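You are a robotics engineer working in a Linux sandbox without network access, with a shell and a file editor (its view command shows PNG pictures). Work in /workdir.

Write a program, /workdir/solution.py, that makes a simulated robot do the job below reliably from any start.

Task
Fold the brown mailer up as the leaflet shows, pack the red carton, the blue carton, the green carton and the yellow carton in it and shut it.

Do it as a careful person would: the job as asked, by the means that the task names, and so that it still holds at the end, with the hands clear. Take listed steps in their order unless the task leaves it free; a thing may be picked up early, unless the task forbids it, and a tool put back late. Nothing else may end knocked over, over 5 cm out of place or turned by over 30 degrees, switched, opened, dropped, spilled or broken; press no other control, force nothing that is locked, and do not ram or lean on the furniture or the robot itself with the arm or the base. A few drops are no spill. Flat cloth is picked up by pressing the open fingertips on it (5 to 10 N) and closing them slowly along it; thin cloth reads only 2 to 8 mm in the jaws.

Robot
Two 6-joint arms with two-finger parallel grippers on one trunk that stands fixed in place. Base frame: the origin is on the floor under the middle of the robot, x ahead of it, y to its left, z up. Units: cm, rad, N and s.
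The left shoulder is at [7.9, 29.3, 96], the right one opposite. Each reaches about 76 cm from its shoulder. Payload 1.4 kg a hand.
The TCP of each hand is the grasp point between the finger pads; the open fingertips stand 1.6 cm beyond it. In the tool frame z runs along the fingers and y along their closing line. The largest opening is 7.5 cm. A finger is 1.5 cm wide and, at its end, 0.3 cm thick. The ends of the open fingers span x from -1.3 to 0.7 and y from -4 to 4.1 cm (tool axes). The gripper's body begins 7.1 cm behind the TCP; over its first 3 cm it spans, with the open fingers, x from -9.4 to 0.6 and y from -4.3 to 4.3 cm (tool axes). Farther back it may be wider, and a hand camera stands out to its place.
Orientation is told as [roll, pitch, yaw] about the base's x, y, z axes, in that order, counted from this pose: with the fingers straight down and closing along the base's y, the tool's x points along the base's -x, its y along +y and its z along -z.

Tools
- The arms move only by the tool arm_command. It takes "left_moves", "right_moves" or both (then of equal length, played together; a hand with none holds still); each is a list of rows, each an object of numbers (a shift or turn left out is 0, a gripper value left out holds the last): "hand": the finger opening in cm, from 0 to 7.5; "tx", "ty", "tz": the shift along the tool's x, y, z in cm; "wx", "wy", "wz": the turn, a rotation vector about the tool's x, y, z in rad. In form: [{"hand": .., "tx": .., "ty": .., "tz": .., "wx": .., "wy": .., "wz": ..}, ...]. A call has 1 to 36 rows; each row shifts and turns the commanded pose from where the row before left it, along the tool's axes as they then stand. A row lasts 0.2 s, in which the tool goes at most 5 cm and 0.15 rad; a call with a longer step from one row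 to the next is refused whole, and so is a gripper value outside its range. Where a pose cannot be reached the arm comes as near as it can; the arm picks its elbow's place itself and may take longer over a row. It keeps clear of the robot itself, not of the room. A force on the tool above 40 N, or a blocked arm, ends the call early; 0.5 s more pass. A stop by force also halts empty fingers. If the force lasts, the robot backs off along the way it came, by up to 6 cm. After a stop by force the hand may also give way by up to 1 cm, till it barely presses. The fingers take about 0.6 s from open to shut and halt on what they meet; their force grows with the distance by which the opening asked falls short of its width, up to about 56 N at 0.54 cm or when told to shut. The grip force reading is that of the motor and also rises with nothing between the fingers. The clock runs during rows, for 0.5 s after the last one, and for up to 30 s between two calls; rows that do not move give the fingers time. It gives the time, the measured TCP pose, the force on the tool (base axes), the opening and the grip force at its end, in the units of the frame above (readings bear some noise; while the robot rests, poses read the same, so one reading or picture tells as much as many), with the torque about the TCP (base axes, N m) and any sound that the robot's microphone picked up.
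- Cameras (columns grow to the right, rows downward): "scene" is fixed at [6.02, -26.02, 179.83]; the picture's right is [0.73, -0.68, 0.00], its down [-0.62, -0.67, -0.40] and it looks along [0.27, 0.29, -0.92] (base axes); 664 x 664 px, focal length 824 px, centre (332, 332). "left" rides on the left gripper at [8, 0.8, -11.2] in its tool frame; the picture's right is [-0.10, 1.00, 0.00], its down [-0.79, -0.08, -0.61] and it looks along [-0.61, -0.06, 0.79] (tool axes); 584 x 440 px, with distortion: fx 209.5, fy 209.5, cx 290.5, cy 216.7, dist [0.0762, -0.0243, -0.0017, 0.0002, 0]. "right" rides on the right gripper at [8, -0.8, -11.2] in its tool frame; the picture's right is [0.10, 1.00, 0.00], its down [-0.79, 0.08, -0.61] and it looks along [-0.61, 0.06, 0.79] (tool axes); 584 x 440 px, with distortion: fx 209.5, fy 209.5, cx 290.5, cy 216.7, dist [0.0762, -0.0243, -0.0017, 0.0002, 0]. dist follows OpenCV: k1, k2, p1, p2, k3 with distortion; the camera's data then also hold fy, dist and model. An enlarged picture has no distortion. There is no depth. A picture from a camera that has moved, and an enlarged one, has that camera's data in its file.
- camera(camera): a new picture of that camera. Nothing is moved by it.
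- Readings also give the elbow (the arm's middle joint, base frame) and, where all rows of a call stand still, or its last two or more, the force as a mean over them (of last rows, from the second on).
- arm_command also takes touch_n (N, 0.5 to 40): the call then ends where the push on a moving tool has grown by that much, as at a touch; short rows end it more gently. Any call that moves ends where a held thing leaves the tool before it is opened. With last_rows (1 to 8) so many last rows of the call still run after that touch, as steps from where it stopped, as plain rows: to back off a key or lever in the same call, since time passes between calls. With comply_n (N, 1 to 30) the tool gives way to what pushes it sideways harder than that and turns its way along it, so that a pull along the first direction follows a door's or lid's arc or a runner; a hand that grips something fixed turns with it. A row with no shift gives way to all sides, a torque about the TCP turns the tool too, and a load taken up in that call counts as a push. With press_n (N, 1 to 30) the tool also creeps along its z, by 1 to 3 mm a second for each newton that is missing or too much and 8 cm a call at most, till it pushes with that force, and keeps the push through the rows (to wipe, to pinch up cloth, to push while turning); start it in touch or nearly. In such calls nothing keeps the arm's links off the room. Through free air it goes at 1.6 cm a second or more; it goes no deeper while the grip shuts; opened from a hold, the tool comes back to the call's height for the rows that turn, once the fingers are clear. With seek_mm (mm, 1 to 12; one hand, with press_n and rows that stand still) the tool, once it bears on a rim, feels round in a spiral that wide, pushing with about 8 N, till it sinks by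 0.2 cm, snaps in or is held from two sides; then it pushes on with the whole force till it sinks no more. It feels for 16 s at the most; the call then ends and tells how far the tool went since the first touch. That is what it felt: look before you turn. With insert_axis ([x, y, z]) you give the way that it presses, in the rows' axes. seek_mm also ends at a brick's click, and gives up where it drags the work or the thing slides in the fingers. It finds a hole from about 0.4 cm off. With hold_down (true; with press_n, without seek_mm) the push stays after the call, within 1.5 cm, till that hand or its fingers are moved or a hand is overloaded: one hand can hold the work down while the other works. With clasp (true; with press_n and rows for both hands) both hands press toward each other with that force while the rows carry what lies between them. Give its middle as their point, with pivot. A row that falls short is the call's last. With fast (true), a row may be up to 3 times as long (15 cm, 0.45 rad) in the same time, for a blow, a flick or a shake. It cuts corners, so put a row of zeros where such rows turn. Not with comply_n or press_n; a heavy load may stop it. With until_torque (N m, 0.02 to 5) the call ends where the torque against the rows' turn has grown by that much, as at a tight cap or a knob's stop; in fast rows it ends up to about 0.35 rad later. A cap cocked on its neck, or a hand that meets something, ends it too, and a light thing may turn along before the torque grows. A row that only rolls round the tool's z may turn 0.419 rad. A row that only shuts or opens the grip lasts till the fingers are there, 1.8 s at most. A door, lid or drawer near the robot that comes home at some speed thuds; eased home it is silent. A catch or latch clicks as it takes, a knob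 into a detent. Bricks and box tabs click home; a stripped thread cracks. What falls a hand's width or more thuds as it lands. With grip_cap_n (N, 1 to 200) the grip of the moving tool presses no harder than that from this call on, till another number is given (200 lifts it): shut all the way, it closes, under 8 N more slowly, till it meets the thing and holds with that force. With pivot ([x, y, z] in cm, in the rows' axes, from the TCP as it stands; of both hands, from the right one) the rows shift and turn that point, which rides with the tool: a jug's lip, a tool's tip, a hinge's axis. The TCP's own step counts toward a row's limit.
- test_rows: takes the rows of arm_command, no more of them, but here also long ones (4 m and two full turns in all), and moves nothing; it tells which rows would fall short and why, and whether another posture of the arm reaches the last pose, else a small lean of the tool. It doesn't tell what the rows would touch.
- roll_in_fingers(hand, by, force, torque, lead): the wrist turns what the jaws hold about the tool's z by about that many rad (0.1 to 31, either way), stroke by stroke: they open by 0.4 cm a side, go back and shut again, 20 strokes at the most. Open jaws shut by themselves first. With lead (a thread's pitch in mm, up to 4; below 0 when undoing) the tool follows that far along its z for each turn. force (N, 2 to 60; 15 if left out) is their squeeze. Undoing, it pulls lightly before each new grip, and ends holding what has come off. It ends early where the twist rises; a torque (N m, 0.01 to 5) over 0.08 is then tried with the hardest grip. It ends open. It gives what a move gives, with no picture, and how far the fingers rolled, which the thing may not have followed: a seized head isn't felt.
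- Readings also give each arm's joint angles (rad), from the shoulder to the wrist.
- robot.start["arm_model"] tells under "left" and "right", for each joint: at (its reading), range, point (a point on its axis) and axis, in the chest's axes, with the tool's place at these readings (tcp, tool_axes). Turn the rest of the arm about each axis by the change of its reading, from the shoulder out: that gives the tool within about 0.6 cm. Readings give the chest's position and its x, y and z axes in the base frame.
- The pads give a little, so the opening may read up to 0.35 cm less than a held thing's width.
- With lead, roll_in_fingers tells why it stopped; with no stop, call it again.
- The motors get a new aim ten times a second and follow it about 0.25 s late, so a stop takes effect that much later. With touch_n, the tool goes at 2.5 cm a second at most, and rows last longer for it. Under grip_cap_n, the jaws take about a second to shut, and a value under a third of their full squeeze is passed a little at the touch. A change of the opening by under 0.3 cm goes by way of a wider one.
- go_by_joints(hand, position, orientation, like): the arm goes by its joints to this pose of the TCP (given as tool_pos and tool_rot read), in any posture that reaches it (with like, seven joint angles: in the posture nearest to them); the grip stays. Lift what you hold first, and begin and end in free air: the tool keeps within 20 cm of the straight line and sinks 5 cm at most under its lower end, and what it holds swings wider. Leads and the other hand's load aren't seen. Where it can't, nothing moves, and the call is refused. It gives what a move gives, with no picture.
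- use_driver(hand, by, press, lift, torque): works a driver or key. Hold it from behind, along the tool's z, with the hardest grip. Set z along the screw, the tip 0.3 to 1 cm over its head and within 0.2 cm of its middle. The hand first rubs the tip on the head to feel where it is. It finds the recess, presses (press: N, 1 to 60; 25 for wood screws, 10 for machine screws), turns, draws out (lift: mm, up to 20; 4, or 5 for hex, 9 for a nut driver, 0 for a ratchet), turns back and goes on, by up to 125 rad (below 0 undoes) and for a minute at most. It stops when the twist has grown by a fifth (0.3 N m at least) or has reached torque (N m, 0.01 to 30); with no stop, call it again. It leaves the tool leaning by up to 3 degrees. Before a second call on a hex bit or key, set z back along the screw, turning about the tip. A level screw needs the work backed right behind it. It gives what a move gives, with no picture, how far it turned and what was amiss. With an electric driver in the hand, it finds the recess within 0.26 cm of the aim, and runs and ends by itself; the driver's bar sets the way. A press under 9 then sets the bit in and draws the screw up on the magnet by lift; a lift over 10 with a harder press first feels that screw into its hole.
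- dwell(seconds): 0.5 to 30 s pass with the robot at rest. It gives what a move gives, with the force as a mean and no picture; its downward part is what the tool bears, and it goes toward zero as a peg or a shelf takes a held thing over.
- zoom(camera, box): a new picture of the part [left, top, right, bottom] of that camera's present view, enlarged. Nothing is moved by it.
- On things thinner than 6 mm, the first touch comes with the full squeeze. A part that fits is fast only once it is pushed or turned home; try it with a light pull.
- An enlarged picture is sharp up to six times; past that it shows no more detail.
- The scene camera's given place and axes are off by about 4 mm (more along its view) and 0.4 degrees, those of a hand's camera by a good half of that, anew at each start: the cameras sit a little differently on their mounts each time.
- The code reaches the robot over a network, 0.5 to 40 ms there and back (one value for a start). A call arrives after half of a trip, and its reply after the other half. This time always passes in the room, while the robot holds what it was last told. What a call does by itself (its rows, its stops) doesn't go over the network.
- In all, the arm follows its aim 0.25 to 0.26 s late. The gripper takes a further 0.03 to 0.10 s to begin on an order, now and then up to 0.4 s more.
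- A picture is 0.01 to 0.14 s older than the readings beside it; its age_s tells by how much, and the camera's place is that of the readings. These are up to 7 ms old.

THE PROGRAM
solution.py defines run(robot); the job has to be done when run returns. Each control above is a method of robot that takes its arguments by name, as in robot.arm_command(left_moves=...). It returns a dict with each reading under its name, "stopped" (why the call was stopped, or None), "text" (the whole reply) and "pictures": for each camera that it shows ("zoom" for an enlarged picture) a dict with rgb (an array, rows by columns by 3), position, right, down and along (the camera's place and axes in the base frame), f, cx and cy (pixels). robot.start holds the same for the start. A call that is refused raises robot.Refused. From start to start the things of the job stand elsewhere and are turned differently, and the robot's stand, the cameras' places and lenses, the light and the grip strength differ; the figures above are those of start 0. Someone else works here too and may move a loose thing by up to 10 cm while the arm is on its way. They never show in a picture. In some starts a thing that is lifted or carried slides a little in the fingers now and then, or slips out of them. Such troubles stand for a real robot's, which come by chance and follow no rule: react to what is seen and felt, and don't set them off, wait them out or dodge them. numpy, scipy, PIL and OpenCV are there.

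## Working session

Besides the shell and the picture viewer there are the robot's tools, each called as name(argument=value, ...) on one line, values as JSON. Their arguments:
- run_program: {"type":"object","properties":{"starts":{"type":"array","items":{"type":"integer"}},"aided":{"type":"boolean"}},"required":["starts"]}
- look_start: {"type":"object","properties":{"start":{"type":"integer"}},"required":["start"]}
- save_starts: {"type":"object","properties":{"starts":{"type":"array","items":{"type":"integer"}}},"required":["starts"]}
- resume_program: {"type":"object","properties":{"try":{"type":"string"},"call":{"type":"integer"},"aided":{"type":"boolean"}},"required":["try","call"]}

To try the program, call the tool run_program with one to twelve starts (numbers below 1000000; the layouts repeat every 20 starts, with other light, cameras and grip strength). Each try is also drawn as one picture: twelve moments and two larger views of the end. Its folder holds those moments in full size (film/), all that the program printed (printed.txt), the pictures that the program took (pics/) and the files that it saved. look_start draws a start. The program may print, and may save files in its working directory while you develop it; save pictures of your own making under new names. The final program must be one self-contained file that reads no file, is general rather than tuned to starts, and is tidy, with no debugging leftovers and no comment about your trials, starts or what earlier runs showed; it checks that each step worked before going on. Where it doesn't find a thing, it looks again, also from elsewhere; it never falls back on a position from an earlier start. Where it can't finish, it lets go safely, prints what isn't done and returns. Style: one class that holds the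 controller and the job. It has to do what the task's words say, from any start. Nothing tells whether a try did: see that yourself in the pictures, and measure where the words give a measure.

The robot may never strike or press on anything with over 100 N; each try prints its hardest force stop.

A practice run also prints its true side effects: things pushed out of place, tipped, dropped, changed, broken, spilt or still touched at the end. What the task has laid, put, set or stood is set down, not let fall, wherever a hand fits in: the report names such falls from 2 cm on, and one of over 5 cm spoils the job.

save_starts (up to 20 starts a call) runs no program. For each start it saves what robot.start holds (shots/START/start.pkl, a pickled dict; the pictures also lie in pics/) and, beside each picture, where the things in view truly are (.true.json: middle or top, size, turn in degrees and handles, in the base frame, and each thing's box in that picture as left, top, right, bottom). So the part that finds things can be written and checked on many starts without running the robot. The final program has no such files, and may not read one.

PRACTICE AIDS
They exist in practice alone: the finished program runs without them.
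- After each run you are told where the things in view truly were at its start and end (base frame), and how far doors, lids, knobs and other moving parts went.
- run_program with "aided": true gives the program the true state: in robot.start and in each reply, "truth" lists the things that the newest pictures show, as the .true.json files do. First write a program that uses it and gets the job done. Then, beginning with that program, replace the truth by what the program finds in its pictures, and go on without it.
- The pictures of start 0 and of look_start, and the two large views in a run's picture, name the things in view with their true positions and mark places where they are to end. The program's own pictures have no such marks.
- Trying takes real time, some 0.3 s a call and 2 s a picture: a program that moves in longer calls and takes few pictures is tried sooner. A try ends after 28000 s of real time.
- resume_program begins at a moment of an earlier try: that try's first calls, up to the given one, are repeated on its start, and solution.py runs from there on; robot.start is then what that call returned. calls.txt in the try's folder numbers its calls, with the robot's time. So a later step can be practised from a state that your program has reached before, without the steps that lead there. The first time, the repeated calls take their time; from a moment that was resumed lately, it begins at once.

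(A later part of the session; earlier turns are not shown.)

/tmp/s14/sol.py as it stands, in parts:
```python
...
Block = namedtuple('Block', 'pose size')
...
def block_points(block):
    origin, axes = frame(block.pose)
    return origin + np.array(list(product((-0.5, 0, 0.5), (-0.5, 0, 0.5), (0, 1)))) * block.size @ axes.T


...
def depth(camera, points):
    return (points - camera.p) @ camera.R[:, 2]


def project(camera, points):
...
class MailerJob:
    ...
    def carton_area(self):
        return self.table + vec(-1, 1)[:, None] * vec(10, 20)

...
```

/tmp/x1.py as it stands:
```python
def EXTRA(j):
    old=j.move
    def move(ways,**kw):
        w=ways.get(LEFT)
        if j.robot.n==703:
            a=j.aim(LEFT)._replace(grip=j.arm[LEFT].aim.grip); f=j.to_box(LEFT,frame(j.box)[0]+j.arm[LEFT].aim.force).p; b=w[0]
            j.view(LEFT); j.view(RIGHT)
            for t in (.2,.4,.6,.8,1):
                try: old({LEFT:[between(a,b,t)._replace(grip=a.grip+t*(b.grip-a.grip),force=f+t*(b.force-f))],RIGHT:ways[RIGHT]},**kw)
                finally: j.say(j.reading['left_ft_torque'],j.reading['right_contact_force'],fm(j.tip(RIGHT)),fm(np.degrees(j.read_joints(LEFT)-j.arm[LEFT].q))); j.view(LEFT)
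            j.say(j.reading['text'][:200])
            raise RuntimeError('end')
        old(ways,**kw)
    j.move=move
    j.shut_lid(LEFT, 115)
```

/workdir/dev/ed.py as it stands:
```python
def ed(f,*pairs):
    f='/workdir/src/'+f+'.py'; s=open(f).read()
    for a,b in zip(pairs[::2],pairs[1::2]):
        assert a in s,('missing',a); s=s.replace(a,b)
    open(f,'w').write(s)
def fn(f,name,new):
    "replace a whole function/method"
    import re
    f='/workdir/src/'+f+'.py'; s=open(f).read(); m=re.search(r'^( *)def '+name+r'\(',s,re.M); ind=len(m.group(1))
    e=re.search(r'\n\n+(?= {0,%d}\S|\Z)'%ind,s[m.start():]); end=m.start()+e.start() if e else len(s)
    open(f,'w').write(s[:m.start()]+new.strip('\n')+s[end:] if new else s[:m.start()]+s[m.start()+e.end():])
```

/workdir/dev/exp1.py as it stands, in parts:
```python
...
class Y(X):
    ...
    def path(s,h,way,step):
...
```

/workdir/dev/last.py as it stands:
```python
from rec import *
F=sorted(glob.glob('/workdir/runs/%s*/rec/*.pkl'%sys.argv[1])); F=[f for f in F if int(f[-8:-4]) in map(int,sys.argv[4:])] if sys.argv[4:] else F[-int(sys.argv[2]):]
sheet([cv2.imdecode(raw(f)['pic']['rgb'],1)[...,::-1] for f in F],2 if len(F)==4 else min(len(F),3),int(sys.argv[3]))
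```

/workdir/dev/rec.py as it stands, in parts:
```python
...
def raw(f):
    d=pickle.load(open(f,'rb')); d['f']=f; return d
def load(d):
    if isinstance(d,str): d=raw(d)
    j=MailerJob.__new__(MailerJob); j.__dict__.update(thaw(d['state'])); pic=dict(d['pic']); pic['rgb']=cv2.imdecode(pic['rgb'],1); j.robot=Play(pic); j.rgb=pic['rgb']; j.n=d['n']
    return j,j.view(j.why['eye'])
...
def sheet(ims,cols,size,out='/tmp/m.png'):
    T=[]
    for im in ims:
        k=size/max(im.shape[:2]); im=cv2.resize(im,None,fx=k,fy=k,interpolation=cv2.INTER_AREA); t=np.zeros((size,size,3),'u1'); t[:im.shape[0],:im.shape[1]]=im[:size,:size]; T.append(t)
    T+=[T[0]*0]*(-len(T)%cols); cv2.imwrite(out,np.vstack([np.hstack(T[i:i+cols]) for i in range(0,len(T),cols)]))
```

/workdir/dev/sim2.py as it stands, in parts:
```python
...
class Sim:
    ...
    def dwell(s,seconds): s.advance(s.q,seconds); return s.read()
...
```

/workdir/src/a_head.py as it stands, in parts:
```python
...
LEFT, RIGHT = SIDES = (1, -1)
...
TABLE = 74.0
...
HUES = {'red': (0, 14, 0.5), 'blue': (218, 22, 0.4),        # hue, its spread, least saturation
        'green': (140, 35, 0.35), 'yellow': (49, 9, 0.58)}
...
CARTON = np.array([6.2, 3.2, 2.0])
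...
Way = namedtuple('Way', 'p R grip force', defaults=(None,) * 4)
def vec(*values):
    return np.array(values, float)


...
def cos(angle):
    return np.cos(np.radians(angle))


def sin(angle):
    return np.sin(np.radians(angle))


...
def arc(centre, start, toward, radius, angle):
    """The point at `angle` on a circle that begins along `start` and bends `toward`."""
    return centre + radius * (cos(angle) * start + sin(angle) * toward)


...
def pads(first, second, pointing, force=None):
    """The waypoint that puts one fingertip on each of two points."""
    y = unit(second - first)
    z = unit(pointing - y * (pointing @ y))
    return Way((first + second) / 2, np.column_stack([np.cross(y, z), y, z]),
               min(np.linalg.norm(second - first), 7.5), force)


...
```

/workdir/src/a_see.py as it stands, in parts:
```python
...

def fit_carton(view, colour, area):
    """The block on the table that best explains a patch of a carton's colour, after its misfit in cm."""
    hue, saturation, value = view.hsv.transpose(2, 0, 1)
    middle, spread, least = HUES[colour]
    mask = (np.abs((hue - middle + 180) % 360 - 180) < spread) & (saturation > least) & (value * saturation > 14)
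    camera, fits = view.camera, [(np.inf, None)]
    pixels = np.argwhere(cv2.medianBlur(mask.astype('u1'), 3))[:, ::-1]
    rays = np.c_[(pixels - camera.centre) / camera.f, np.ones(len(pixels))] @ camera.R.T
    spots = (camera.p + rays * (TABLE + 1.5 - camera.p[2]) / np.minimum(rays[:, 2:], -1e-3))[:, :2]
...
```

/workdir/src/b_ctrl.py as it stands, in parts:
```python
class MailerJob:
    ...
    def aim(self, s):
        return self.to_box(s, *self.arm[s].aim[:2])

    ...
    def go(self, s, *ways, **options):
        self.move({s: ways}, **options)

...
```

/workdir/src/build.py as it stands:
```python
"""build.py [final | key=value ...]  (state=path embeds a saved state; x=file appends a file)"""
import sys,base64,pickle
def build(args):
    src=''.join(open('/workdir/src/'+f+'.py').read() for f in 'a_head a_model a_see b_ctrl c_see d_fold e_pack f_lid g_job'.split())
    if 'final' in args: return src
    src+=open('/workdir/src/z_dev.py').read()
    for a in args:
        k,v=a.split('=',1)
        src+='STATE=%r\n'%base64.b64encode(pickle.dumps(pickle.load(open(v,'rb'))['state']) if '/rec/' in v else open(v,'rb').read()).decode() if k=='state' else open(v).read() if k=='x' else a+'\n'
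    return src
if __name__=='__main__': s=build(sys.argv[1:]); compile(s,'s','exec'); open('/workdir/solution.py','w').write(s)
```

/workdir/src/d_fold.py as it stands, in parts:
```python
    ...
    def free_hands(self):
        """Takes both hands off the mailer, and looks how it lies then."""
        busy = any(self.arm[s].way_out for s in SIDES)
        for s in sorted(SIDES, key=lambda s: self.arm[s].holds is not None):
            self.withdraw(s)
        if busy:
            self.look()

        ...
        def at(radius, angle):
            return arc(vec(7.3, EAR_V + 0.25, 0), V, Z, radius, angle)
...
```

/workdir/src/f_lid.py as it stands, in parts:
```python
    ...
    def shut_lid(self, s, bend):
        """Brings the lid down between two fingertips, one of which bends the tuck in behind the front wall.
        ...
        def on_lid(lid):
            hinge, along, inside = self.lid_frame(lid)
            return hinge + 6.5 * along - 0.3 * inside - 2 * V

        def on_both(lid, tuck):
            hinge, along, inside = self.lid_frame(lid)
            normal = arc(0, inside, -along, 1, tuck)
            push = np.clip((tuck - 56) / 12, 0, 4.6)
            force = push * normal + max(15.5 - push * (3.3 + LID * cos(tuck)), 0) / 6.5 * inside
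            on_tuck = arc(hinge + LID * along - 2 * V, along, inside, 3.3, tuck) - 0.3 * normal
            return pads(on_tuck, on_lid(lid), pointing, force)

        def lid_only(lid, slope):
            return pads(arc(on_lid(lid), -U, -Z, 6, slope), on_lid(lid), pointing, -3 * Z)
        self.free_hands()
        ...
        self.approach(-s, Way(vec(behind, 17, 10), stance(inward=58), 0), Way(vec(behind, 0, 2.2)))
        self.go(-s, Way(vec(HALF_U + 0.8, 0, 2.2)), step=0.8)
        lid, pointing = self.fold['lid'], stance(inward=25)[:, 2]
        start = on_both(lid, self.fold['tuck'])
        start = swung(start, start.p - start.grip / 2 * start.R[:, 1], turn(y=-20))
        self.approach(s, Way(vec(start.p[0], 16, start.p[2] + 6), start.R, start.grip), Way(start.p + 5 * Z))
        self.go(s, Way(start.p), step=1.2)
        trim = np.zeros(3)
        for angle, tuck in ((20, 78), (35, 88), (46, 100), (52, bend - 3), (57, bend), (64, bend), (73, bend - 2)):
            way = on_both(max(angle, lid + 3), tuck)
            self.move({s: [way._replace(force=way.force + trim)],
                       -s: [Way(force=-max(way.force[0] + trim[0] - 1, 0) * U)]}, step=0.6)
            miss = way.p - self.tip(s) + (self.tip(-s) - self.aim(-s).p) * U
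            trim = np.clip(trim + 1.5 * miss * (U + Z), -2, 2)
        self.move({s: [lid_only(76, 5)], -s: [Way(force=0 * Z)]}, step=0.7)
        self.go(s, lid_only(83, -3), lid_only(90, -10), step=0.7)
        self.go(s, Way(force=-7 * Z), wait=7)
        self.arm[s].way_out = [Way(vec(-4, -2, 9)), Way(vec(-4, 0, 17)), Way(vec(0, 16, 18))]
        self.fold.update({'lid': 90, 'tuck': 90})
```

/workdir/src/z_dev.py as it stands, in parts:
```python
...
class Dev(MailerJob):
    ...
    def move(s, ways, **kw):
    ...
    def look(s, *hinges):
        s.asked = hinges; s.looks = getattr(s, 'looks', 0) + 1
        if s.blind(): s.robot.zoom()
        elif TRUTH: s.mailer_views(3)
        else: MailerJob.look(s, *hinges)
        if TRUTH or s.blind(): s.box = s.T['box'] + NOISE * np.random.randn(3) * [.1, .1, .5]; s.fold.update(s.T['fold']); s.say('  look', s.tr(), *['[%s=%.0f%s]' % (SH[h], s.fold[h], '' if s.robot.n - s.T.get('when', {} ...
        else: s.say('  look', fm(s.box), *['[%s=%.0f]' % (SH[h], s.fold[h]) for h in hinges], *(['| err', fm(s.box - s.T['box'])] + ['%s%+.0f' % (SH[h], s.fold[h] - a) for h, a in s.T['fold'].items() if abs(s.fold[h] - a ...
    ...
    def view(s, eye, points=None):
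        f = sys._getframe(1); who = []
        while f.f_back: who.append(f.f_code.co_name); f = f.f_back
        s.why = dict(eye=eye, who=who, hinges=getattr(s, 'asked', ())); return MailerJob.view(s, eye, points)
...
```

View /tmp/m.png

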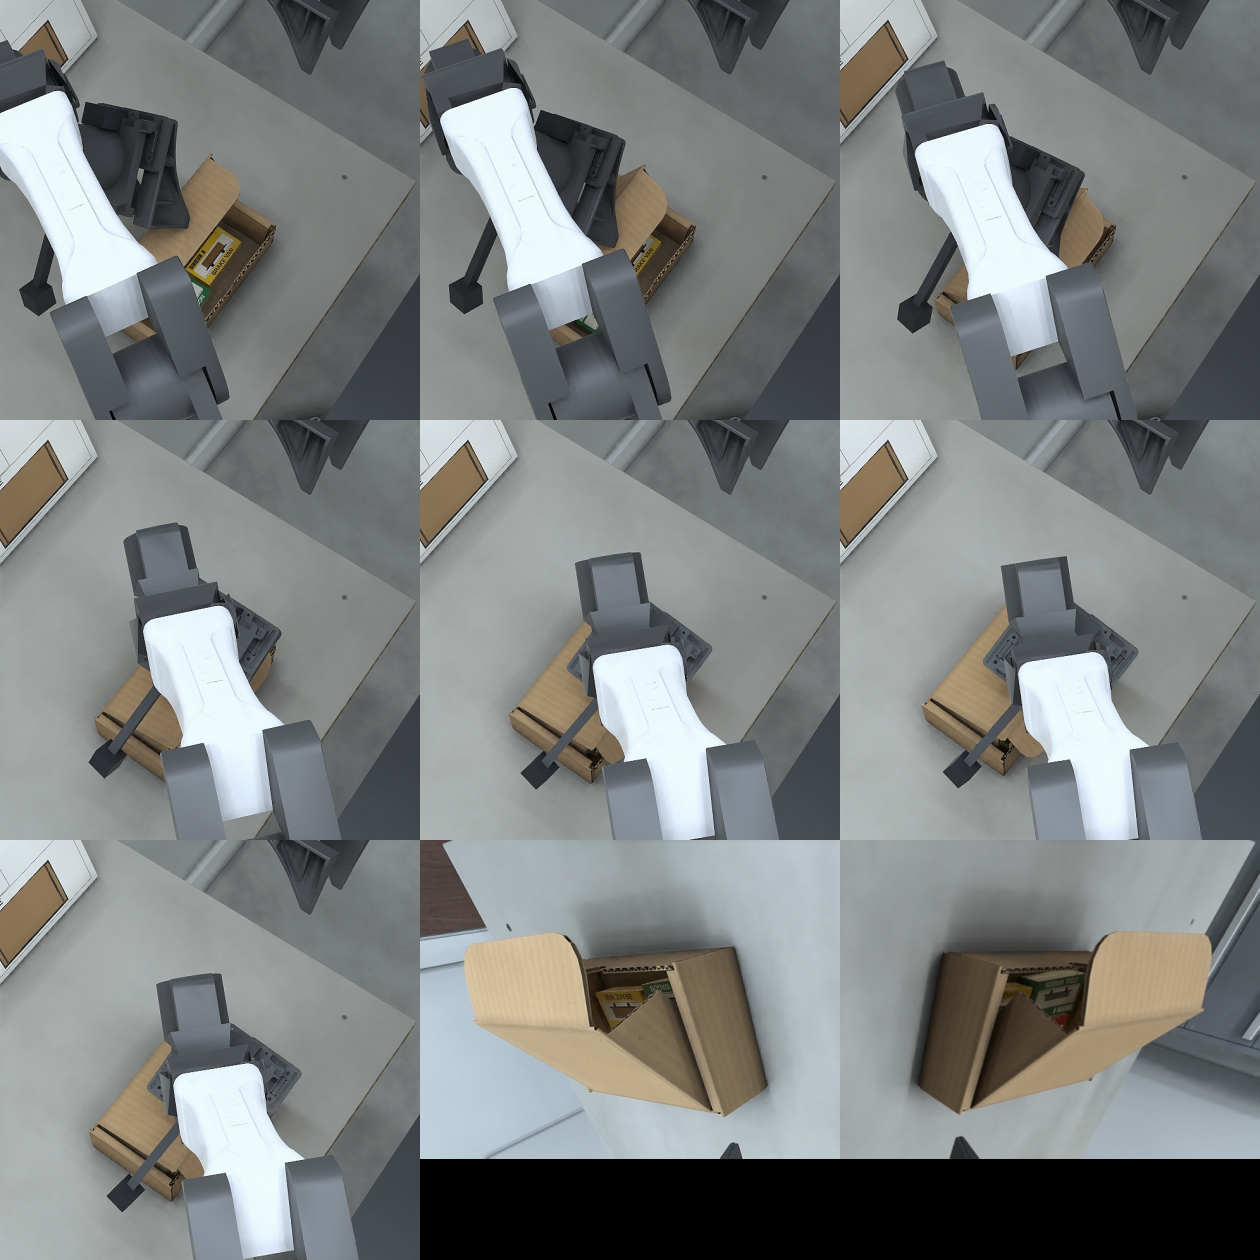

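```bash
cd /workdir; rm /tmp/m.png; sed -i 's/    j.move=move/    Dev.move=staticmethod(move)/' /tmp/x1.py
python3 src/build.py state=runs/063_start14/state_7b.pkl FIRST=7 LAST=7 x=/tmp/x1.py
```

```text
(no output)
```

resume_program(try="063_start14", call=692, aided=true)

```text
start 14: the program ran to its end; ended at 897 s after 23 calls; force stops 0; side effects: mailer lid is still touched; picture: runs/067_start14/film.png
truly, at the start (base frame, cm): brown mailer middle [33.5, 0.3, 74.1], turned -83.0 degrees; red carton middle [50.5, 20.3, 75.0], turned -134.0 degrees; brown mailer inside top [33.9, 0.3, 74.3], turned -83.0 degrees; blue carton middle [49.8, -21.6, 75.0], turned 89.0 degrees; green carton middle [58.0, 20.4, 75.0], turned 83.0 degrees; yellow carton middle [55.6, -16.1, 75.0], turned -110.0 degrees; brown mailer right inner wall middle [35.6, -17.3, 74.1], turned to -0.0 degrees (shut 90.0, open 0.0); brown mailer left inner wall middle [31.3, 17.8, 74.1], turned to -0.0 degrees (shut 90.0, open 0.0); brown mailer right wall top middle [35.3, -14.3, 74.1], turned to -0.0 degrees (shut 90.0, open 0.0); brown mailer right front ear middle [27.1, -11.3, 74.1], turned to -0.0 degrees (shut 90.0, open 0.0); brown mailer left wall top middle [31.7, 14.8, 74.1], turned to -0.0 degrees (shut 90.0, open 0.0); brown mailer right outer wall middle [34.9, -11.3, 74.1], turned to -0.0 degrees (shut 90.0, open 0.0)
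truly, at the end (base frame, cm): brown mailer middle [36.9, -0.2, 74.1], turned -90.0 degrees; red carton middle [38.6, 3.1, 75.3], turned 100.0 degrees; brown mailer inside top [37.3, -0.2, 74.3], turned -90.0 degrees; blue carton middle [40.1, -4.1, 75.3], turned 90.0 degrees; green carton middle [34.9, 3.0, 75.3], turned -88.0 degrees; yellow carton middle [35.6, -3.7, 75.3], turned -90.0 degrees; brown mailer back wall middle [42.0, -0.2, 76.9], turned to 91.4 degrees (shut 90.0, open 0.0); brown mailer tuck flap middle [32.2, -0.2, 80.9], turned to 100.4 degrees (shut 90.0, open 0.0); brown mailer lid middle [37.2, -0.2, 81.5], turned to 67.3 degrees (shut 90.0, open 0.0); brown mailer front wall middle [31.5, -0.2, 76.9], turned to 85.6 degrees (shut 90.0, open 0.0); brown mailer right lid wing middle [36.4, -7.7, 79.6], turned to 97.1 degrees (shut 90.0, open 0.0); brown mailer right wall top middle [36.8, -8.7, 79.7], turned to 80.3 degrees (shut 90.0, open 0.0); brown mailer right inner wall middle [36.8, -8.4, 77.1], turned to 98.9 degrees (shut 90.0, open 0.0); brown mailer right front ear middle [33.7, -8.7, 76.9], turned to 89.4 degrees (shut 90.0, open 0.0); brown mailer left lid wing middle [36.5, 7.4, 79.6], turned to 91.9 degrees (shut 90.0, open 0.0); brown mailer right outer wall middle [36.8, -9.1, 76.9], turned to 89.6 degrees (shut 90.0, open 0.0)
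truly, parts that move: brown mailer right inner wall turns from 90 (shut) to 0 (open) degrees: -0 at the start, -0 to 98.9 on the way, 98.9 at the end; brown mailer left inner wall turns from 90 (shut) to 0 (open) degrees: -0 at the start, -0 to 98.5 on the way, 98.5 at the end; brown mailer right wall top turns from 90 (shut) to 0 (open) degrees: -0 at the start, -0 to 80.3 on the way, 80.3 at the end; brown mailer right front ear turns from 90 (shut) to 0 (open) degrees: -0 at the start, -0 to 89.4 on the way, 89.4 at the end; brown mailer left wall top turns from 90 (shut) to 0 (open) degrees: -0 at the start, -0 to 80.7 on the way, 80.7 at the end; brown mailer right outer wall turns from 90 (shut) to 0 (open) degrees: -0 at the start, -0 to 89.6 on the way, 89.6 at the end; brown mailer right lid wing turns from 90 (shut) to 0 (open) degrees: 97.2 at the start, 97.1 to 97.2 on the way, 97.1 at the end; brown mailer left lid wing turns from 90 (shut) to 0 (open) degrees: 92 at the start, 91.9 to 92 on the way, 91.9 at the end
```

```bash
cd /workdir; cut -c1-150 runs/067_start14/log.txt | tail -n +10 | head -30; python3 dev/last.py 067 6 420
```

```text
702 891 shut_lid l @-2.4,-2.0,7.6 e0.2,0.3,0.0 F-1,1,5 w4.27  box 36.3,0.0,-1.0/0 Lid=58
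703 892 shut_lid l @-2.7,-2.0,6.4 e0.2,0.3,0.1 F-1,1,5 w4.25  box 36.4,0.0,-1.0/0 Lid=68
706 893 shut_lid l @-3.0,-2.0,6.6 e1.0,0.0,0.6 F1,-2,-0 w4.54  box 36.9,-0.2,0.0/0 Lid=62 T=124
[0.01, -0.15, 0.04] [1.7, 0.1, -1.3] 5.9,0.1,2.2 -0.4,-0.1,-0.8,-1.8,1.3,1.6
708 894 shut_lid l @-3.3,-2.0,6.7 e1.0,0.0,0.5 F0,-1,1 w4.98  box 37.0,-0.2,0.0/0 T=115
[-0.01, -0.15, -0.02] [1.0, 0.3, -1.2] 5.9,0.1,2.2 -0.4,-0.3,-0.3,-2.4,1.3,1.4
710 895 shut_lid l @-3.6,-2.0,6.9 e1.0,0.0,0.4 F-1,2,2 w5.31  box 37.0,-0.2,0.0/0 Lid=64 T=106
[0.03, -0.14, 0.0] [1.5, 0.3, -1.5] 5.9,0.1,2.2 -0.2,-0.4,-0.4,-1.7,1.5,1.7
712 896 shut_lid l @-3.9,-2.0,7.0 e1.1,-0.2,0.4 F-1,1,2 w5.65  box 37.0,-0.2,0.0/0 T=101
[0.01, -0.16, 0.03] [1.0, -0.6, -2.2] 5.9,0.1,2.2 -0.2,-0.4,-0.5,-2.1,1.4,1.7
714 897 shut_lid l @-4.2,-2.0,7.2 e1.1,-0.2,0.4 F-1,2,4 w6.05  box 36.9,-0.2,0.0/0 Lid=67
[0.01, -0.24, -0.04] [2.8, 0.8, -1.4] 5.9,0.1,2.2 -0.0,-0.7,-0.3,-2.3,1.5,1.8
t: 897.1
left_tool_pos: [33.55, -1.51, 83.02]
left_tool_rot: [0.127, -0.466, -1.601]
left_contact_force: [-0.9, 1.9, 3.8]
left_ft_torque: [0.01, -0.24, -0.04]
left_gripper_width: 6.05
left_finger_forc
FAILED RuntimeError: end

END box 36.9,-0.2,0.0/0 F=86 B=91 Lid=67 T=100 Lfe=89 Lbe=89 Lo=90 Lt=81 Li=98 Lw=92 Rfe=89 Rbe=90 Ro=90 Rt=80 Ri=99 Rw=97
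```

```bash
cd /workdir; python3 - <<'E'
import sys; sys.path.insert(0,'dev')
from ed import *
ed('f_lid',"along, inside, 3.3, tuck) - 0.3 * normal","along, inside, 3, tuck) - 0.25 * normal",
'''        def lid_only(lid, slope):
            return pads(arc(on_lid(lid), -U, -Z, 6, slope), on_lid(lid), pointing, -3 * Z)''',
'''        def past(u, z, lid, force):
            return pads(vec(u, -2, z), on_lid(lid), pointing, vec(force, 0, -5))''',
"(52, bend - 3), (57, bend), (64, bend), (73, bend - 2)):","(54, bend - 2), (65, bend)):",
"trim[0] - 1, 0)","trim[0] - 1.5, 0)",
'''        self.move({s: [lid_only(76, 5)], -s: [Way(force=0 * Z)]}, step=0.7)
        self.go(s, lid_only(83, -3), lid_only(90, -10), step=0.7)
        self.go(s, Way(force=-7 * Z), wait=7)''',
'''        self.move({s: [past(-4.7, 6.4, 72, 3), past(-5.6, 6.5, 80, 0)], -s: [Way(force=0 * Z)]}, step=0.7)
        self.go(s, past(-6, 6.9, 90, 0), step=0.7, wait=7)''')
E
cat > /tmp/x1.py <<'E'
def EXTRA(j):
    j.shut_lid(LEFT, 112)
    j.free_hands(); j.robot.dwell(seconds=10); j.look('lid','tuck')
E
python3 src/build.py state=runs/063_start14/state_7b.pkl FIRST=7 LAST=7 "SPLIT=('shut_lid',)" x=/tmp/x1.py
```

```text
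(no output)
```

resume_program(try="063_start14", call=692, aided=true)

```text
start 14: the program ran to its end; ended at 921 s after 24 calls; force stops 0; side effects: none; picture: runs/068_start14/film.png
truly, at the start (base frame, cm): brown mailer middle [33.5, 0.3, 74.1], turned -83.0 degrees; red carton middle [50.5, 20.3, 75.0], turned -134.0 degrees; brown mailer inside top [33.9, 0.3, 74.3], turned -83.0 degrees; blue carton middle [49.8, -21.6, 75.0], turned 89.0 degrees; green carton middle [58.0, 20.4, 75.0], turned 83.0 degrees; yellow carton middle [55.6, -16.1, 75.0], turned -110.0 degrees; brown mailer right inner wall middle [35.6, -17.3, 74.1], turned to -0.0 degrees (shut 90.0, open 0.0); brown mailer left inner wall middle [31.3, 17.8, 74.1], turned to -0.0 degrees (shut 90.0, open 0.0); brown mailer right wall top middle [35.3, -14.3, 74.1], turned to -0.0 degrees (shut 90.0, open 0.0); brown mailer right front ear middle [27.1, -11.3, 74.1], turned to -0.0 degrees (shut 90.0, open 0.0); brown mailer left wall top middle [31.7, 14.8, 74.1], turned to -0.0 degrees (shut 90.0, open 0.0); brown mailer right outer wall middle [34.9, -11.3, 74.1], turned to -0.0 degrees (shut 90.0, open 0.0)
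truly, at the end (base frame, cm): brown mailer middle [37.2, 0.0, 74.1], turned -91.0 degrees; red carton middle [38.8, 3.2, 75.3], turned 99.0 degrees; brown mailer inside top [37.6, -0.1, 74.3], turned -91.0 degrees; blue carton middle [40.3, -3.9, 75.3], turned 90.0 degrees; green carton middle [35.2, 3.3, 75.3], turned -88.0 degrees; yellow carton middle [35.8, -3.4, 75.3], turned -90.0 degrees; brown mailer right wall top middle [37.0, -8.6, 79.7], turned to 80.3 degrees (shut 90.0, open 0.0); brown mailer left wall top middle [37.4, 8.5, 79.7], turned to 80.7 degrees (shut 90.0, open 0.0); brown mailer right outer wall middle [37.0, -8.9, 76.9], turned to 89.6 degrees (shut 90.0, open 0.0); brown mailer left outer wall middle [37.4, 8.8, 76.9], turned to 89.6 degrees (shut 90.0, open 0.0); brown mailer right inner wall middle [37.0, -8.2, 77.1], turned to 98.9 degrees (shut 90.0, open 0.0); brown mailer right front ear middle [34.0, -8.5, 76.9], turned to 89.4 degrees (shut 90.0, open 0.0); brown mailer left front ear middle [34.3, 8.5, 76.9], turned to 89.4 degrees (shut 90.0, open 0.0); brown mailer left inner wall middle [37.4, 8.1, 77.1], turned to 98.4 degrees (shut 90.0, open 0.0); brown mailer right lid wing middle [37.1, -7.5, 77.4], turned to 97.1 degrees (shut 90.0, open 0.0); brown mailer left lid wing middle [37.4, 7.6, 77.4], turned to 91.9 degrees (shut 90.0, open 0.0)
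truly, parts that move: brown mailer right inner wall turns from 90 (shut) to 0 (open) degrees: -0 at the start, -0 to 98.9 on the way, 98.9 at the end; brown mailer left inner wall turns from 90 (shut) to 0 (open) degrees: -0 at the start, -0 to 98.5 on the way, 98.4 at the end; brown mailer right wall top turns from 90 (shut) to 0 (open) degrees: -0 at the start, -0 to 80.3 on the way, 80.3 at the end; brown mailer right front ear turns from 90 (shut) to 0 (open) degrees: -0 at the start, -0 to 89.4 on the way, 89.4 at the end; brown mailer left wall top turns from 90 (shut) to 0 (open) degrees: -0 at the start, -0 to 80.7 on the way, 80.7 at the end; brown mailer right outer wall turns from 90 (shut) to 0 (open) degrees: -0 at the start, -0 to 89.6 on the way, 89.6 at the end; brown mailer right lid wing turns from 90 (shut) to 0 (open) degrees: 97.2 at the start, 97.1 to 97.2 on the way, 97.1 at the end; brown mailer left lid wing turns from 90 (shut) to 0 (open) degrees: 92 at the start, 91.9 to 92 on the way, 91.9 at the end
```

```bash
cd /workdir; cut -c1-150 runs/068_start14/log.txt | head -30; python3 dev/last.py 068 3 420
```

```text
693 876 approach r @8.5,-0.0,2.2 e-0.4,0.1,0.1 F-4,1,3 w0.01  box 37.1,0.2,-1.0/0
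694 877 shut_lid r @5.9,0.0,2.2 e-0.1,0.1,-0.1 F4,-0,-2 w0.01  box 37.0,0.2,-1.0/0
695 881 approach l @3.6,-2.0,20.2 e-0.1,0.1,-0.2 F-7,2,-1 w5.66 STRAIN7 box 37.0,0.2,-1.0/0
696 882 shut_lid l @3.6,-2.0,15.2 e-0.2,0.2,0.2 F-2,-0,1 w5.66 STRAIN5 box 37.0,0.2,-1.0/0 Lid=7 T=68
697 884 shut_lid l @0.8,-2.0,13.3 e-0.1,-0.1,0.0 F-2,2,1 w5.31 STRAIN11 box 37.0,0.1,-1.0/0 Lid=20 T=84
698 886 shut_lid l @-0.9,-2.0,11.7 e-0.4,0.5,-0.2 F2,-0,3 w5.04  box 37.0,0.2,-1.0/0 Lid=39 T=88
699 887 shut_lid l @-1.7,-2.0,10.2 e-0.3,0.7,-0.3 F1,-3,2 w4.56  box 37.0,0.1,-1.0/0 Lid=50 T=100
700 889 shut_lid l @-2.1,-2.0,9.1 e-0.0,0.7,-0.2 F1,-2,1 w4.18  box 37.0,0.1,-1.0/0 Lid=57 T=114
701 890 shut_lid l @-2.5,-2.0,7.7 e-0.0,0.7,-0.2 F-2,-1,1 w4.19  box 37.0,0.1,-1.0/0 Lid=67
702 892 shut_lid l @-3.4,-2.0,6.7 e1.3,0.2,0.4 F-3,3,9 w4.27  box 37.3,0.0,-1.0/0 Lid=72 T=117
704 900 shut_lid l @-3.7,-2.0,6.4 e1.0,0.1,-0.0 F-1,1,8 w4.67  box 37.2,0.0,-1.0/0 Lid=91 T=88
705 902 withdraw l @-3.7,-2.0,6.4 e0.8,0.0,0.0 F-2,3,2 w4.69  box 37.2,0.0,-1.0/0
706 902 withdraw l @-4.0,-2.0,9.0 e0.1,0.1,-0.2 F-0,-0,-1 w4.69  box 37.2,0.0,-1.0/0
707 907 withdraw l @-0.0,24.0,14.0 e-0.3,0.0,-0.1 F4,2,-0 w7.50  box 37.2,0.0,-1.0/0
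708 908 withdraw r @8.5,-0.0,2.2 e0.3,0.1,0.1 F-4,0,2 w0.01  box 37.2,0.0,-1.0/0
709 910 withdraw r @0.0,24.0,14.0 e0.1,-0.2,0.1 F3,1,-1 w7.50  box 37.2,0.0,-1.0/0
  look box 37.2,0.0,-1.0/0
  look box 37.2,0.0,-1.0/0 [Lid=91?] [T=88?]
END box 37.2,0.0,-1.0/0 F=86 B=91 Lid=91 T=88 Lfe=89 Lbe=89 Lo=90 Lt=81 Li=98 Lw=92 Rfe=89 Rbe=90 Ro=90 Rt=80 Ri=99 Rw=97
```

View /tmp/m.png

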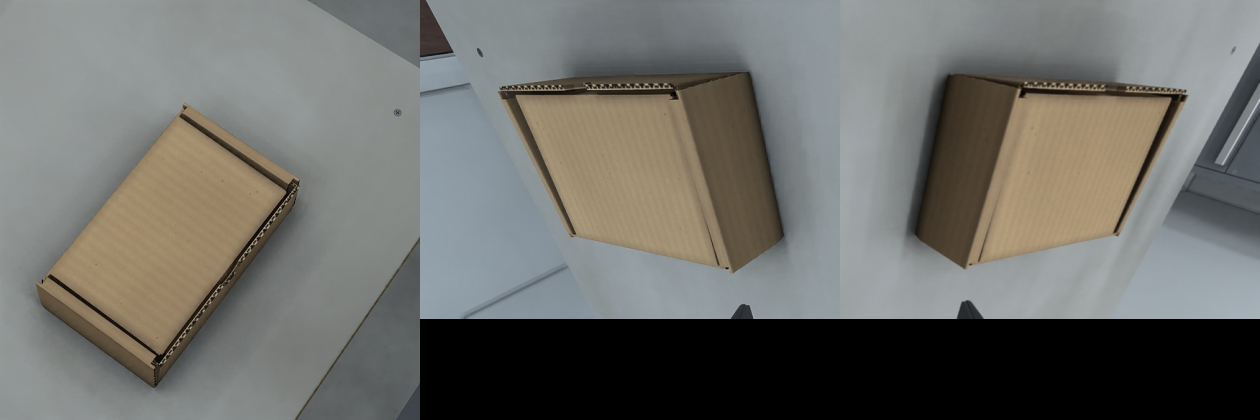

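```bash
cd /workdir; python3 - <<'E'
import sys; sys.path.insert(0,'dev')
from ed import *
ed('f_lid','''        def past(u, z, lid, force):
            return pads(vec(u, -2, z), on_lid(lid), pointing, vec(force, 0, -5))
''','',
"pointing, force)\n\n        self.free","pointing, force)\n        self.free",
'''        self.move({s: [past(-4.7, 6.4, 72, 3), past(-5.6, 6.5, 80, 0)], -s: [Way(force=0 * Z)]}, step=0.7)
        self.go(s, past(-6, 6.9, 90, 0), step=0.7, wait=7)''',
'''        self.move({s: [Way(force=vec(-0.5, 0, -5))], -s: [Way(force=0 * Z)]})
        self.go(s, pads(vec(-6.7, -2, 6.4), on_lid(73), pointing), pads(vec(-7.2, -2, 6.9), on_lid(90), pointing),
                step=0.7, wait=7)''')
E
cd dev; cat > /tmp/t.py <<'E'
import sys; sys.path.insert(0,'/workdir/dev')
from rec import *
ims=[]
for f in sorted(glob.glob('/workdir/runs/062*/rec/*.pkl')):
    d=raw(f); w=d['state']['why']
    if 'pick' in w['who']:
        j,v=load(d); im=j.rgb[...,::-1].copy(); print(d['n'],w['eye'],j.grey[w['eye']])
        h,s,val=v.hsv.transpose(2,0,1)
        for c in ('blue','yellow'):
            m,sp,le=HUES[c]; mask=(np.abs((h-m+180)%360-180)<sp)&(s>le)&(val*s>14); im[cv2.Canny(mask.astype('u1')*255,50,100)>0]=(255,0,255)
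        ims.append(im)
sheet([ims[k] for k in (0,1,6,7,9,10)],3,400)
E
python3 /tmp/t.py
```

```text
357 -1 [0.95 1.   1.03]
372 -1 [0.95 1.   1.03]
387 -1 [0.95 1.   1.03]
402 -1 [0.95 1.   1.03]
417 -1 [0.95 1.   1.03]
432 -1 [0.95 1.   1.03]
447 -1 [0.95 1.   1.03]
472 1 [0.93 1.   1.05]
492 1 [0.93 1.   1.05]
519 -1 [0.95 1.   1.03]
548 1 [0.93 1.   1.05]
573 1 [0.93 1.   1.05]
```

View /tmp/m.png

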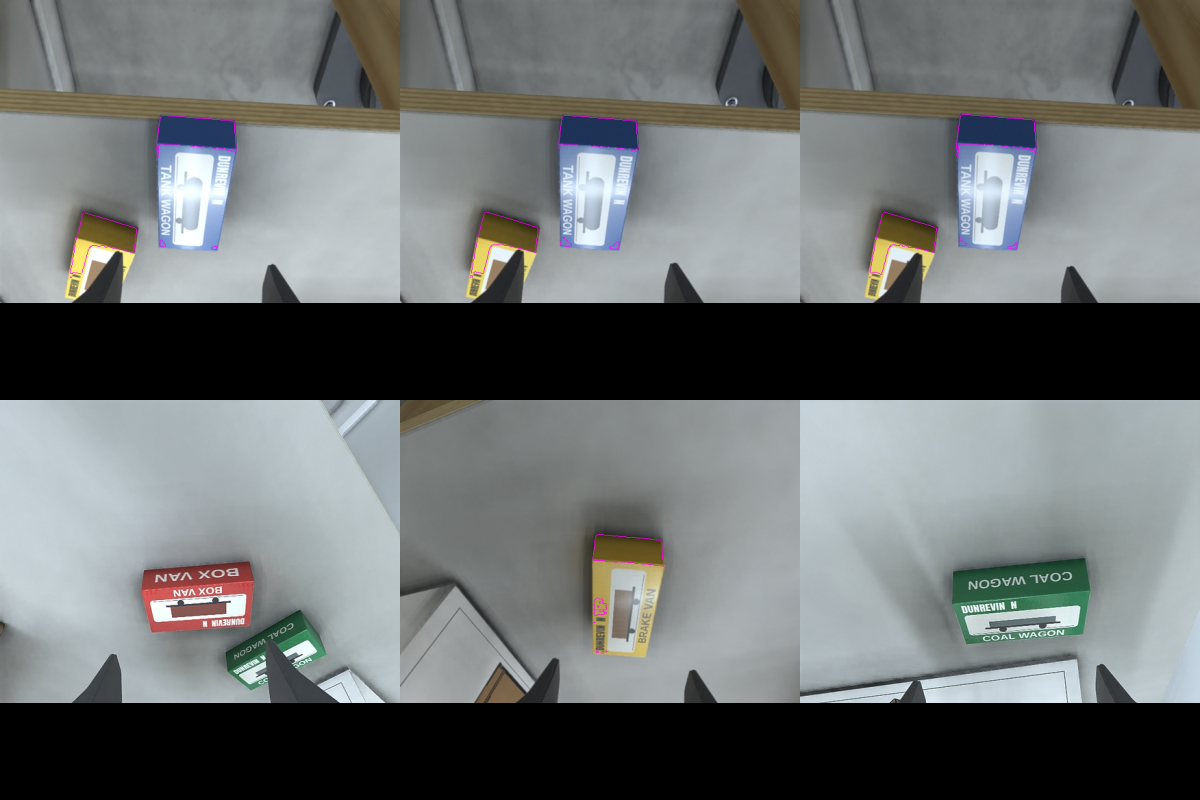

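```bash
cd /workdir; python3 - <<'E'
import sys; sys.path.insert(0,'dev')
from ed import *
fn('a_see','fit_carton','''
def patch_of(view, colour, paler=1.0):
    """The pixels that have a carton's colour, and the spots on the table that they look at."""
    hue, saturation, value = view.hsv.transpose(2, 0, 1)
    middle, spread, least = HUES[colour]
    mask = (np.abs((hue - middle + 180) % 360 - 180) < spread) & (saturation > least / paler) & (value * saturation > 14)
    pixels, camera = np.argwhere(cv2.medianBlur(mask.astype('u1'), 3))[:, ::-1], view.camera
    rays = np.c_[(pixels - camera.centre) / camera.f, np.ones(len(pixels))] @ camera.R.T
    return pixels, (camera.p + rays * (TABLE + 1.5 - camera.p[2]) / np.minimum(rays[:, 2:], -1e-3))[:, :2]


def fit_carton(view, colour, area):
    """The block on the table that best explains a patch of a carton's colour, after its misfit in cm."""
    def misfit(pose, size, extent):
        return (project(camera, block_points(Block(pose, size))) @ ways).max(0) - extent - 0.07
    camera, fits, spots = view.camera, [(np.inf, None)], patch_of(view, colour)[1]
    spots = spots[((spots > area[0]) & (spots < area[1])).all(1)]
    if len(spots) < 25:
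        return fits[0]
    spots = spots[::len(spots) // 300 + 1]
    centre = spots[(np.linalg.norm(spots - spots[:, None], axis=2) < 4).sum(1).argmax()]
    ways = np.array([(cos(a), sin(a)) for a in range(0, 360, 10)]).T * depth(camera, vec(*centre, TABLE)) / camera.f[0]
    for paler in (1, 1.7):                      # glare bleaches the glossy print
        pixels, spots = patch_of(view, colour, paler)
        for _ in range(3):
            near = np.linalg.norm(spots - centre, axis=1) < 6.5
            centre = spots[near].mean(0)
        extent = (pixels[near] @ ways).max(0)
        for order, doubt in (((0, 1, 2), 1), ((0, 2, 1), 2.5), ((1, 2, 0), 3.5)):
            known = CARTON[list(order)], extent
            start = min((vec(*centre, yaw) for yaw in range(0, 180, 15)), key=lambda pose: misfit(pose, *known).std())
            fit = least_squares(misfit, start, args=known, loss='soft_l1', f_scale=0.08, x_scale=(1, 1, 20))
            fits.append((np.abs(fit.fun).mean() * doubt, Block(fit.x, known[0])))
    return min(fits, key=lambda pair: pair[0])
''')
E
cat > /tmp/t.py <<'E'
import sys; sys.path.insert(0,'/workdir/dev')
from rec import *
for n,c in zip((357,372,472,492,519,548,573),'blue blue red red yellow green green'.split()):
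    j,v=load('/workdir/runs/062_start14/rec/%04d.pkl'%n); t=time.time(); m,b=fit_carton(v,c,j.carton_area()); print(n,c,round(m,2),b.pose,j.T['cartons'][c]['centre'],j.T['cartons'][c]['yaw'],round(time.time()-t,2))
E
python3 /tmp/t.py
cat > /tmp/x1.py <<'E'
def spy(name):
    old=getattr(MailerJob,name)
    def f(j,s,*a,**k):
        r=old(j,s,*a,**k)
        if j.aim(s).p[1]<8: j.view(-s)
        return r
    setattr(MailerJob,name,f)
spy('settle'); spy('put_down')
E
python3 src/build.py state=runs/062_start14/state_5.pkl FIRST=5 LAST=6 "SPLIT=('bring',)" x=/tmp/x1.py
```

```text
357 blue 0.02 [ 50.09 -21.89  89.16] [50.1, -22.1, 75.0] 88.0 0.08
372 blue 0.01 [ 50.05 -21.87  88.98] [50.1, -22.1, 75.0] 88.0 0.06
472 red 0.02 [50.62 20.34 45.74] [50.5, 20.3, 75.0] -134.0 0.04
492 red 0.01 [33.71 17.13 46.67] [33.7, 16.8, 75.0] -134.0 0.05
519 yellow 0.02 [ 55.65 -15.87  70.54] [55.6, -16.1, 75.0] -110.0 0.05
548 green 0.02 [58.21 20.68 82.75] [58.0, 20.4, 75.0] 83.0 0.05
573 green 0.05 [36.83 17.29 53.32] [36.8, 17.0, 75.0] 53.0 0.03
```

resume_program(try="062_start14", call=340, aided=true)

```text
start 14: the program ran to its end; ended at 672 s after 188 calls; force stops 0; side effects: none; picture: runs/069_start14/film.png
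truly, at the start (base frame, cm): brown mailer middle [33.5, 0.3, 74.1], turned -83.0 degrees; red carton middle [50.5, 20.3, 75.0], turned -134.0 degrees; brown mailer inside top [33.9, 0.3, 74.3], turned -83.0 degrees; blue carton middle [49.8, -21.6, 75.0], turned 89.0 degrees; green carton middle [58.0, 20.4, 75.0], turned 83.0 degrees; yellow carton middle [55.6, -16.1, 75.0], turned -110.0 degrees; brown mailer right inner wall middle [35.6, -17.3, 74.1], turned to -0.0 degrees (shut 90.0, open 0.0); brown mailer left inner wall middle [31.3, 17.8, 74.1], turned to -0.0 degrees (shut 90.0, open 0.0); brown mailer right wall top middle [35.3, -14.3, 74.1], turned to -0.0 degrees (shut 90.0, open 0.0); brown mailer right front ear middle [27.1, -11.3, 74.1], turned to -0.0 degrees (shut 90.0, open 0.0); brown mailer left wall top middle [31.7, 14.8, 74.1], turned to -0.0 degrees (shut 90.0, open 0.0); brown mailer right outer wall middle [34.9, -11.3, 74.1], turned to -0.0 degrees (shut 90.0, open 0.0)
truly, at the end (base frame, cm): brown mailer middle [36.3, 0.8, 74.1], turned -90.0 degrees; red carton middle [39.8, 3.9, 75.3], turned 90.0 degrees; brown mailer inside top [36.7, 0.8, 74.3], turned -90.0 degrees; blue carton middle [39.5, -3.0, 75.3], turned 88.0 degrees; green carton middle [34.9, 4.1, 75.3], turned -91.0 degrees; yellow carton middle [35.1, -2.8, 75.3], turned -90.0 degrees; brown mailer left lid wing middle [42.6, 10.4, 84.6], turned to 0.3 degrees (shut 90.0, open 0.0); brown mailer right lid wing middle [42.4, -9.0, 84.6], turned to 0.1 degrees (shut 90.0, open 0.0); brown mailer left wall top middle [36.4, 9.3, 79.7], turned to 80.6 degrees (shut 90.0, open 0.0); brown mailer right wall top middle [36.3, -7.8, 79.7], turned to 80.1 degrees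 (shut 90.0, open 0.0); brown mailer left outer wall middle [36.4, 9.6, 76.9], turned to 89.5 degrees (shut 90.0, open 0.0); brown mailer right outer wall middle [36.3, -8.1, 76.9], turned to 89.5 degrees (shut 90.0, open 0.0); brown mailer left back ear middle [39.7, 9.2, 77.0], turned to 89.5 degrees (shut 90.0, open 0.0); brown mailer left inner wall middle [36.4, 8.9, 77.1], turned to 98.5 degrees (shut 90.0, open 0.0); brown mailer left front ear middle [33.3, 9.3, 76.9], turned to 89.4 degrees (shut 90.0, open 0.0); brown mailer right back ear middle [39.5, -7.8, 77.0], turned to 89.5 degrees (shut 90.0, open 0.0)
truly, parts that move: brown mailer right inner wall turns from 90 (shut) to 0 (open) degrees: -0 at the start, -0 to 99.1 on the way, 99 at the end; brown mailer left inner wall turns from 90 (shut) to 0 (open) degrees: -0 at the start, -0 to 112.4 on the way, 98.5 at the end; brown mailer right wall top turns from 90 (shut) to 0 (open) degrees: -0 at the start, -0 to 80.1 on the way, 80.1 at the end; brown mailer right front ear turns from 90 (shut) to 0 (open) degrees: -0 at the start, -0 to 89.4 on the way, 89.4 at the end; brown mailer left wall top turns from 90 (shut) to 0 (open) degrees: -0 at the start, -0 to 81.1 on the way, 80.6 at the end; brown mailer right outer wall turns from 90 (shut) to 0 (open) degrees: -0 at the start, -0 to 89.5 on the way, 89.5 at the end; brown mailer left lid wing turns from 90 (shut) to 0 (open) degrees: 0.3 at the start, 0.3 to 0.3 on the way, 0.3 at the end; brown mailer right lid wing turns from 90 (shut) to 0 (open) degrees: 0.1 at the start, 0.1 to 0.1 on the way, 0.1 at the end
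```

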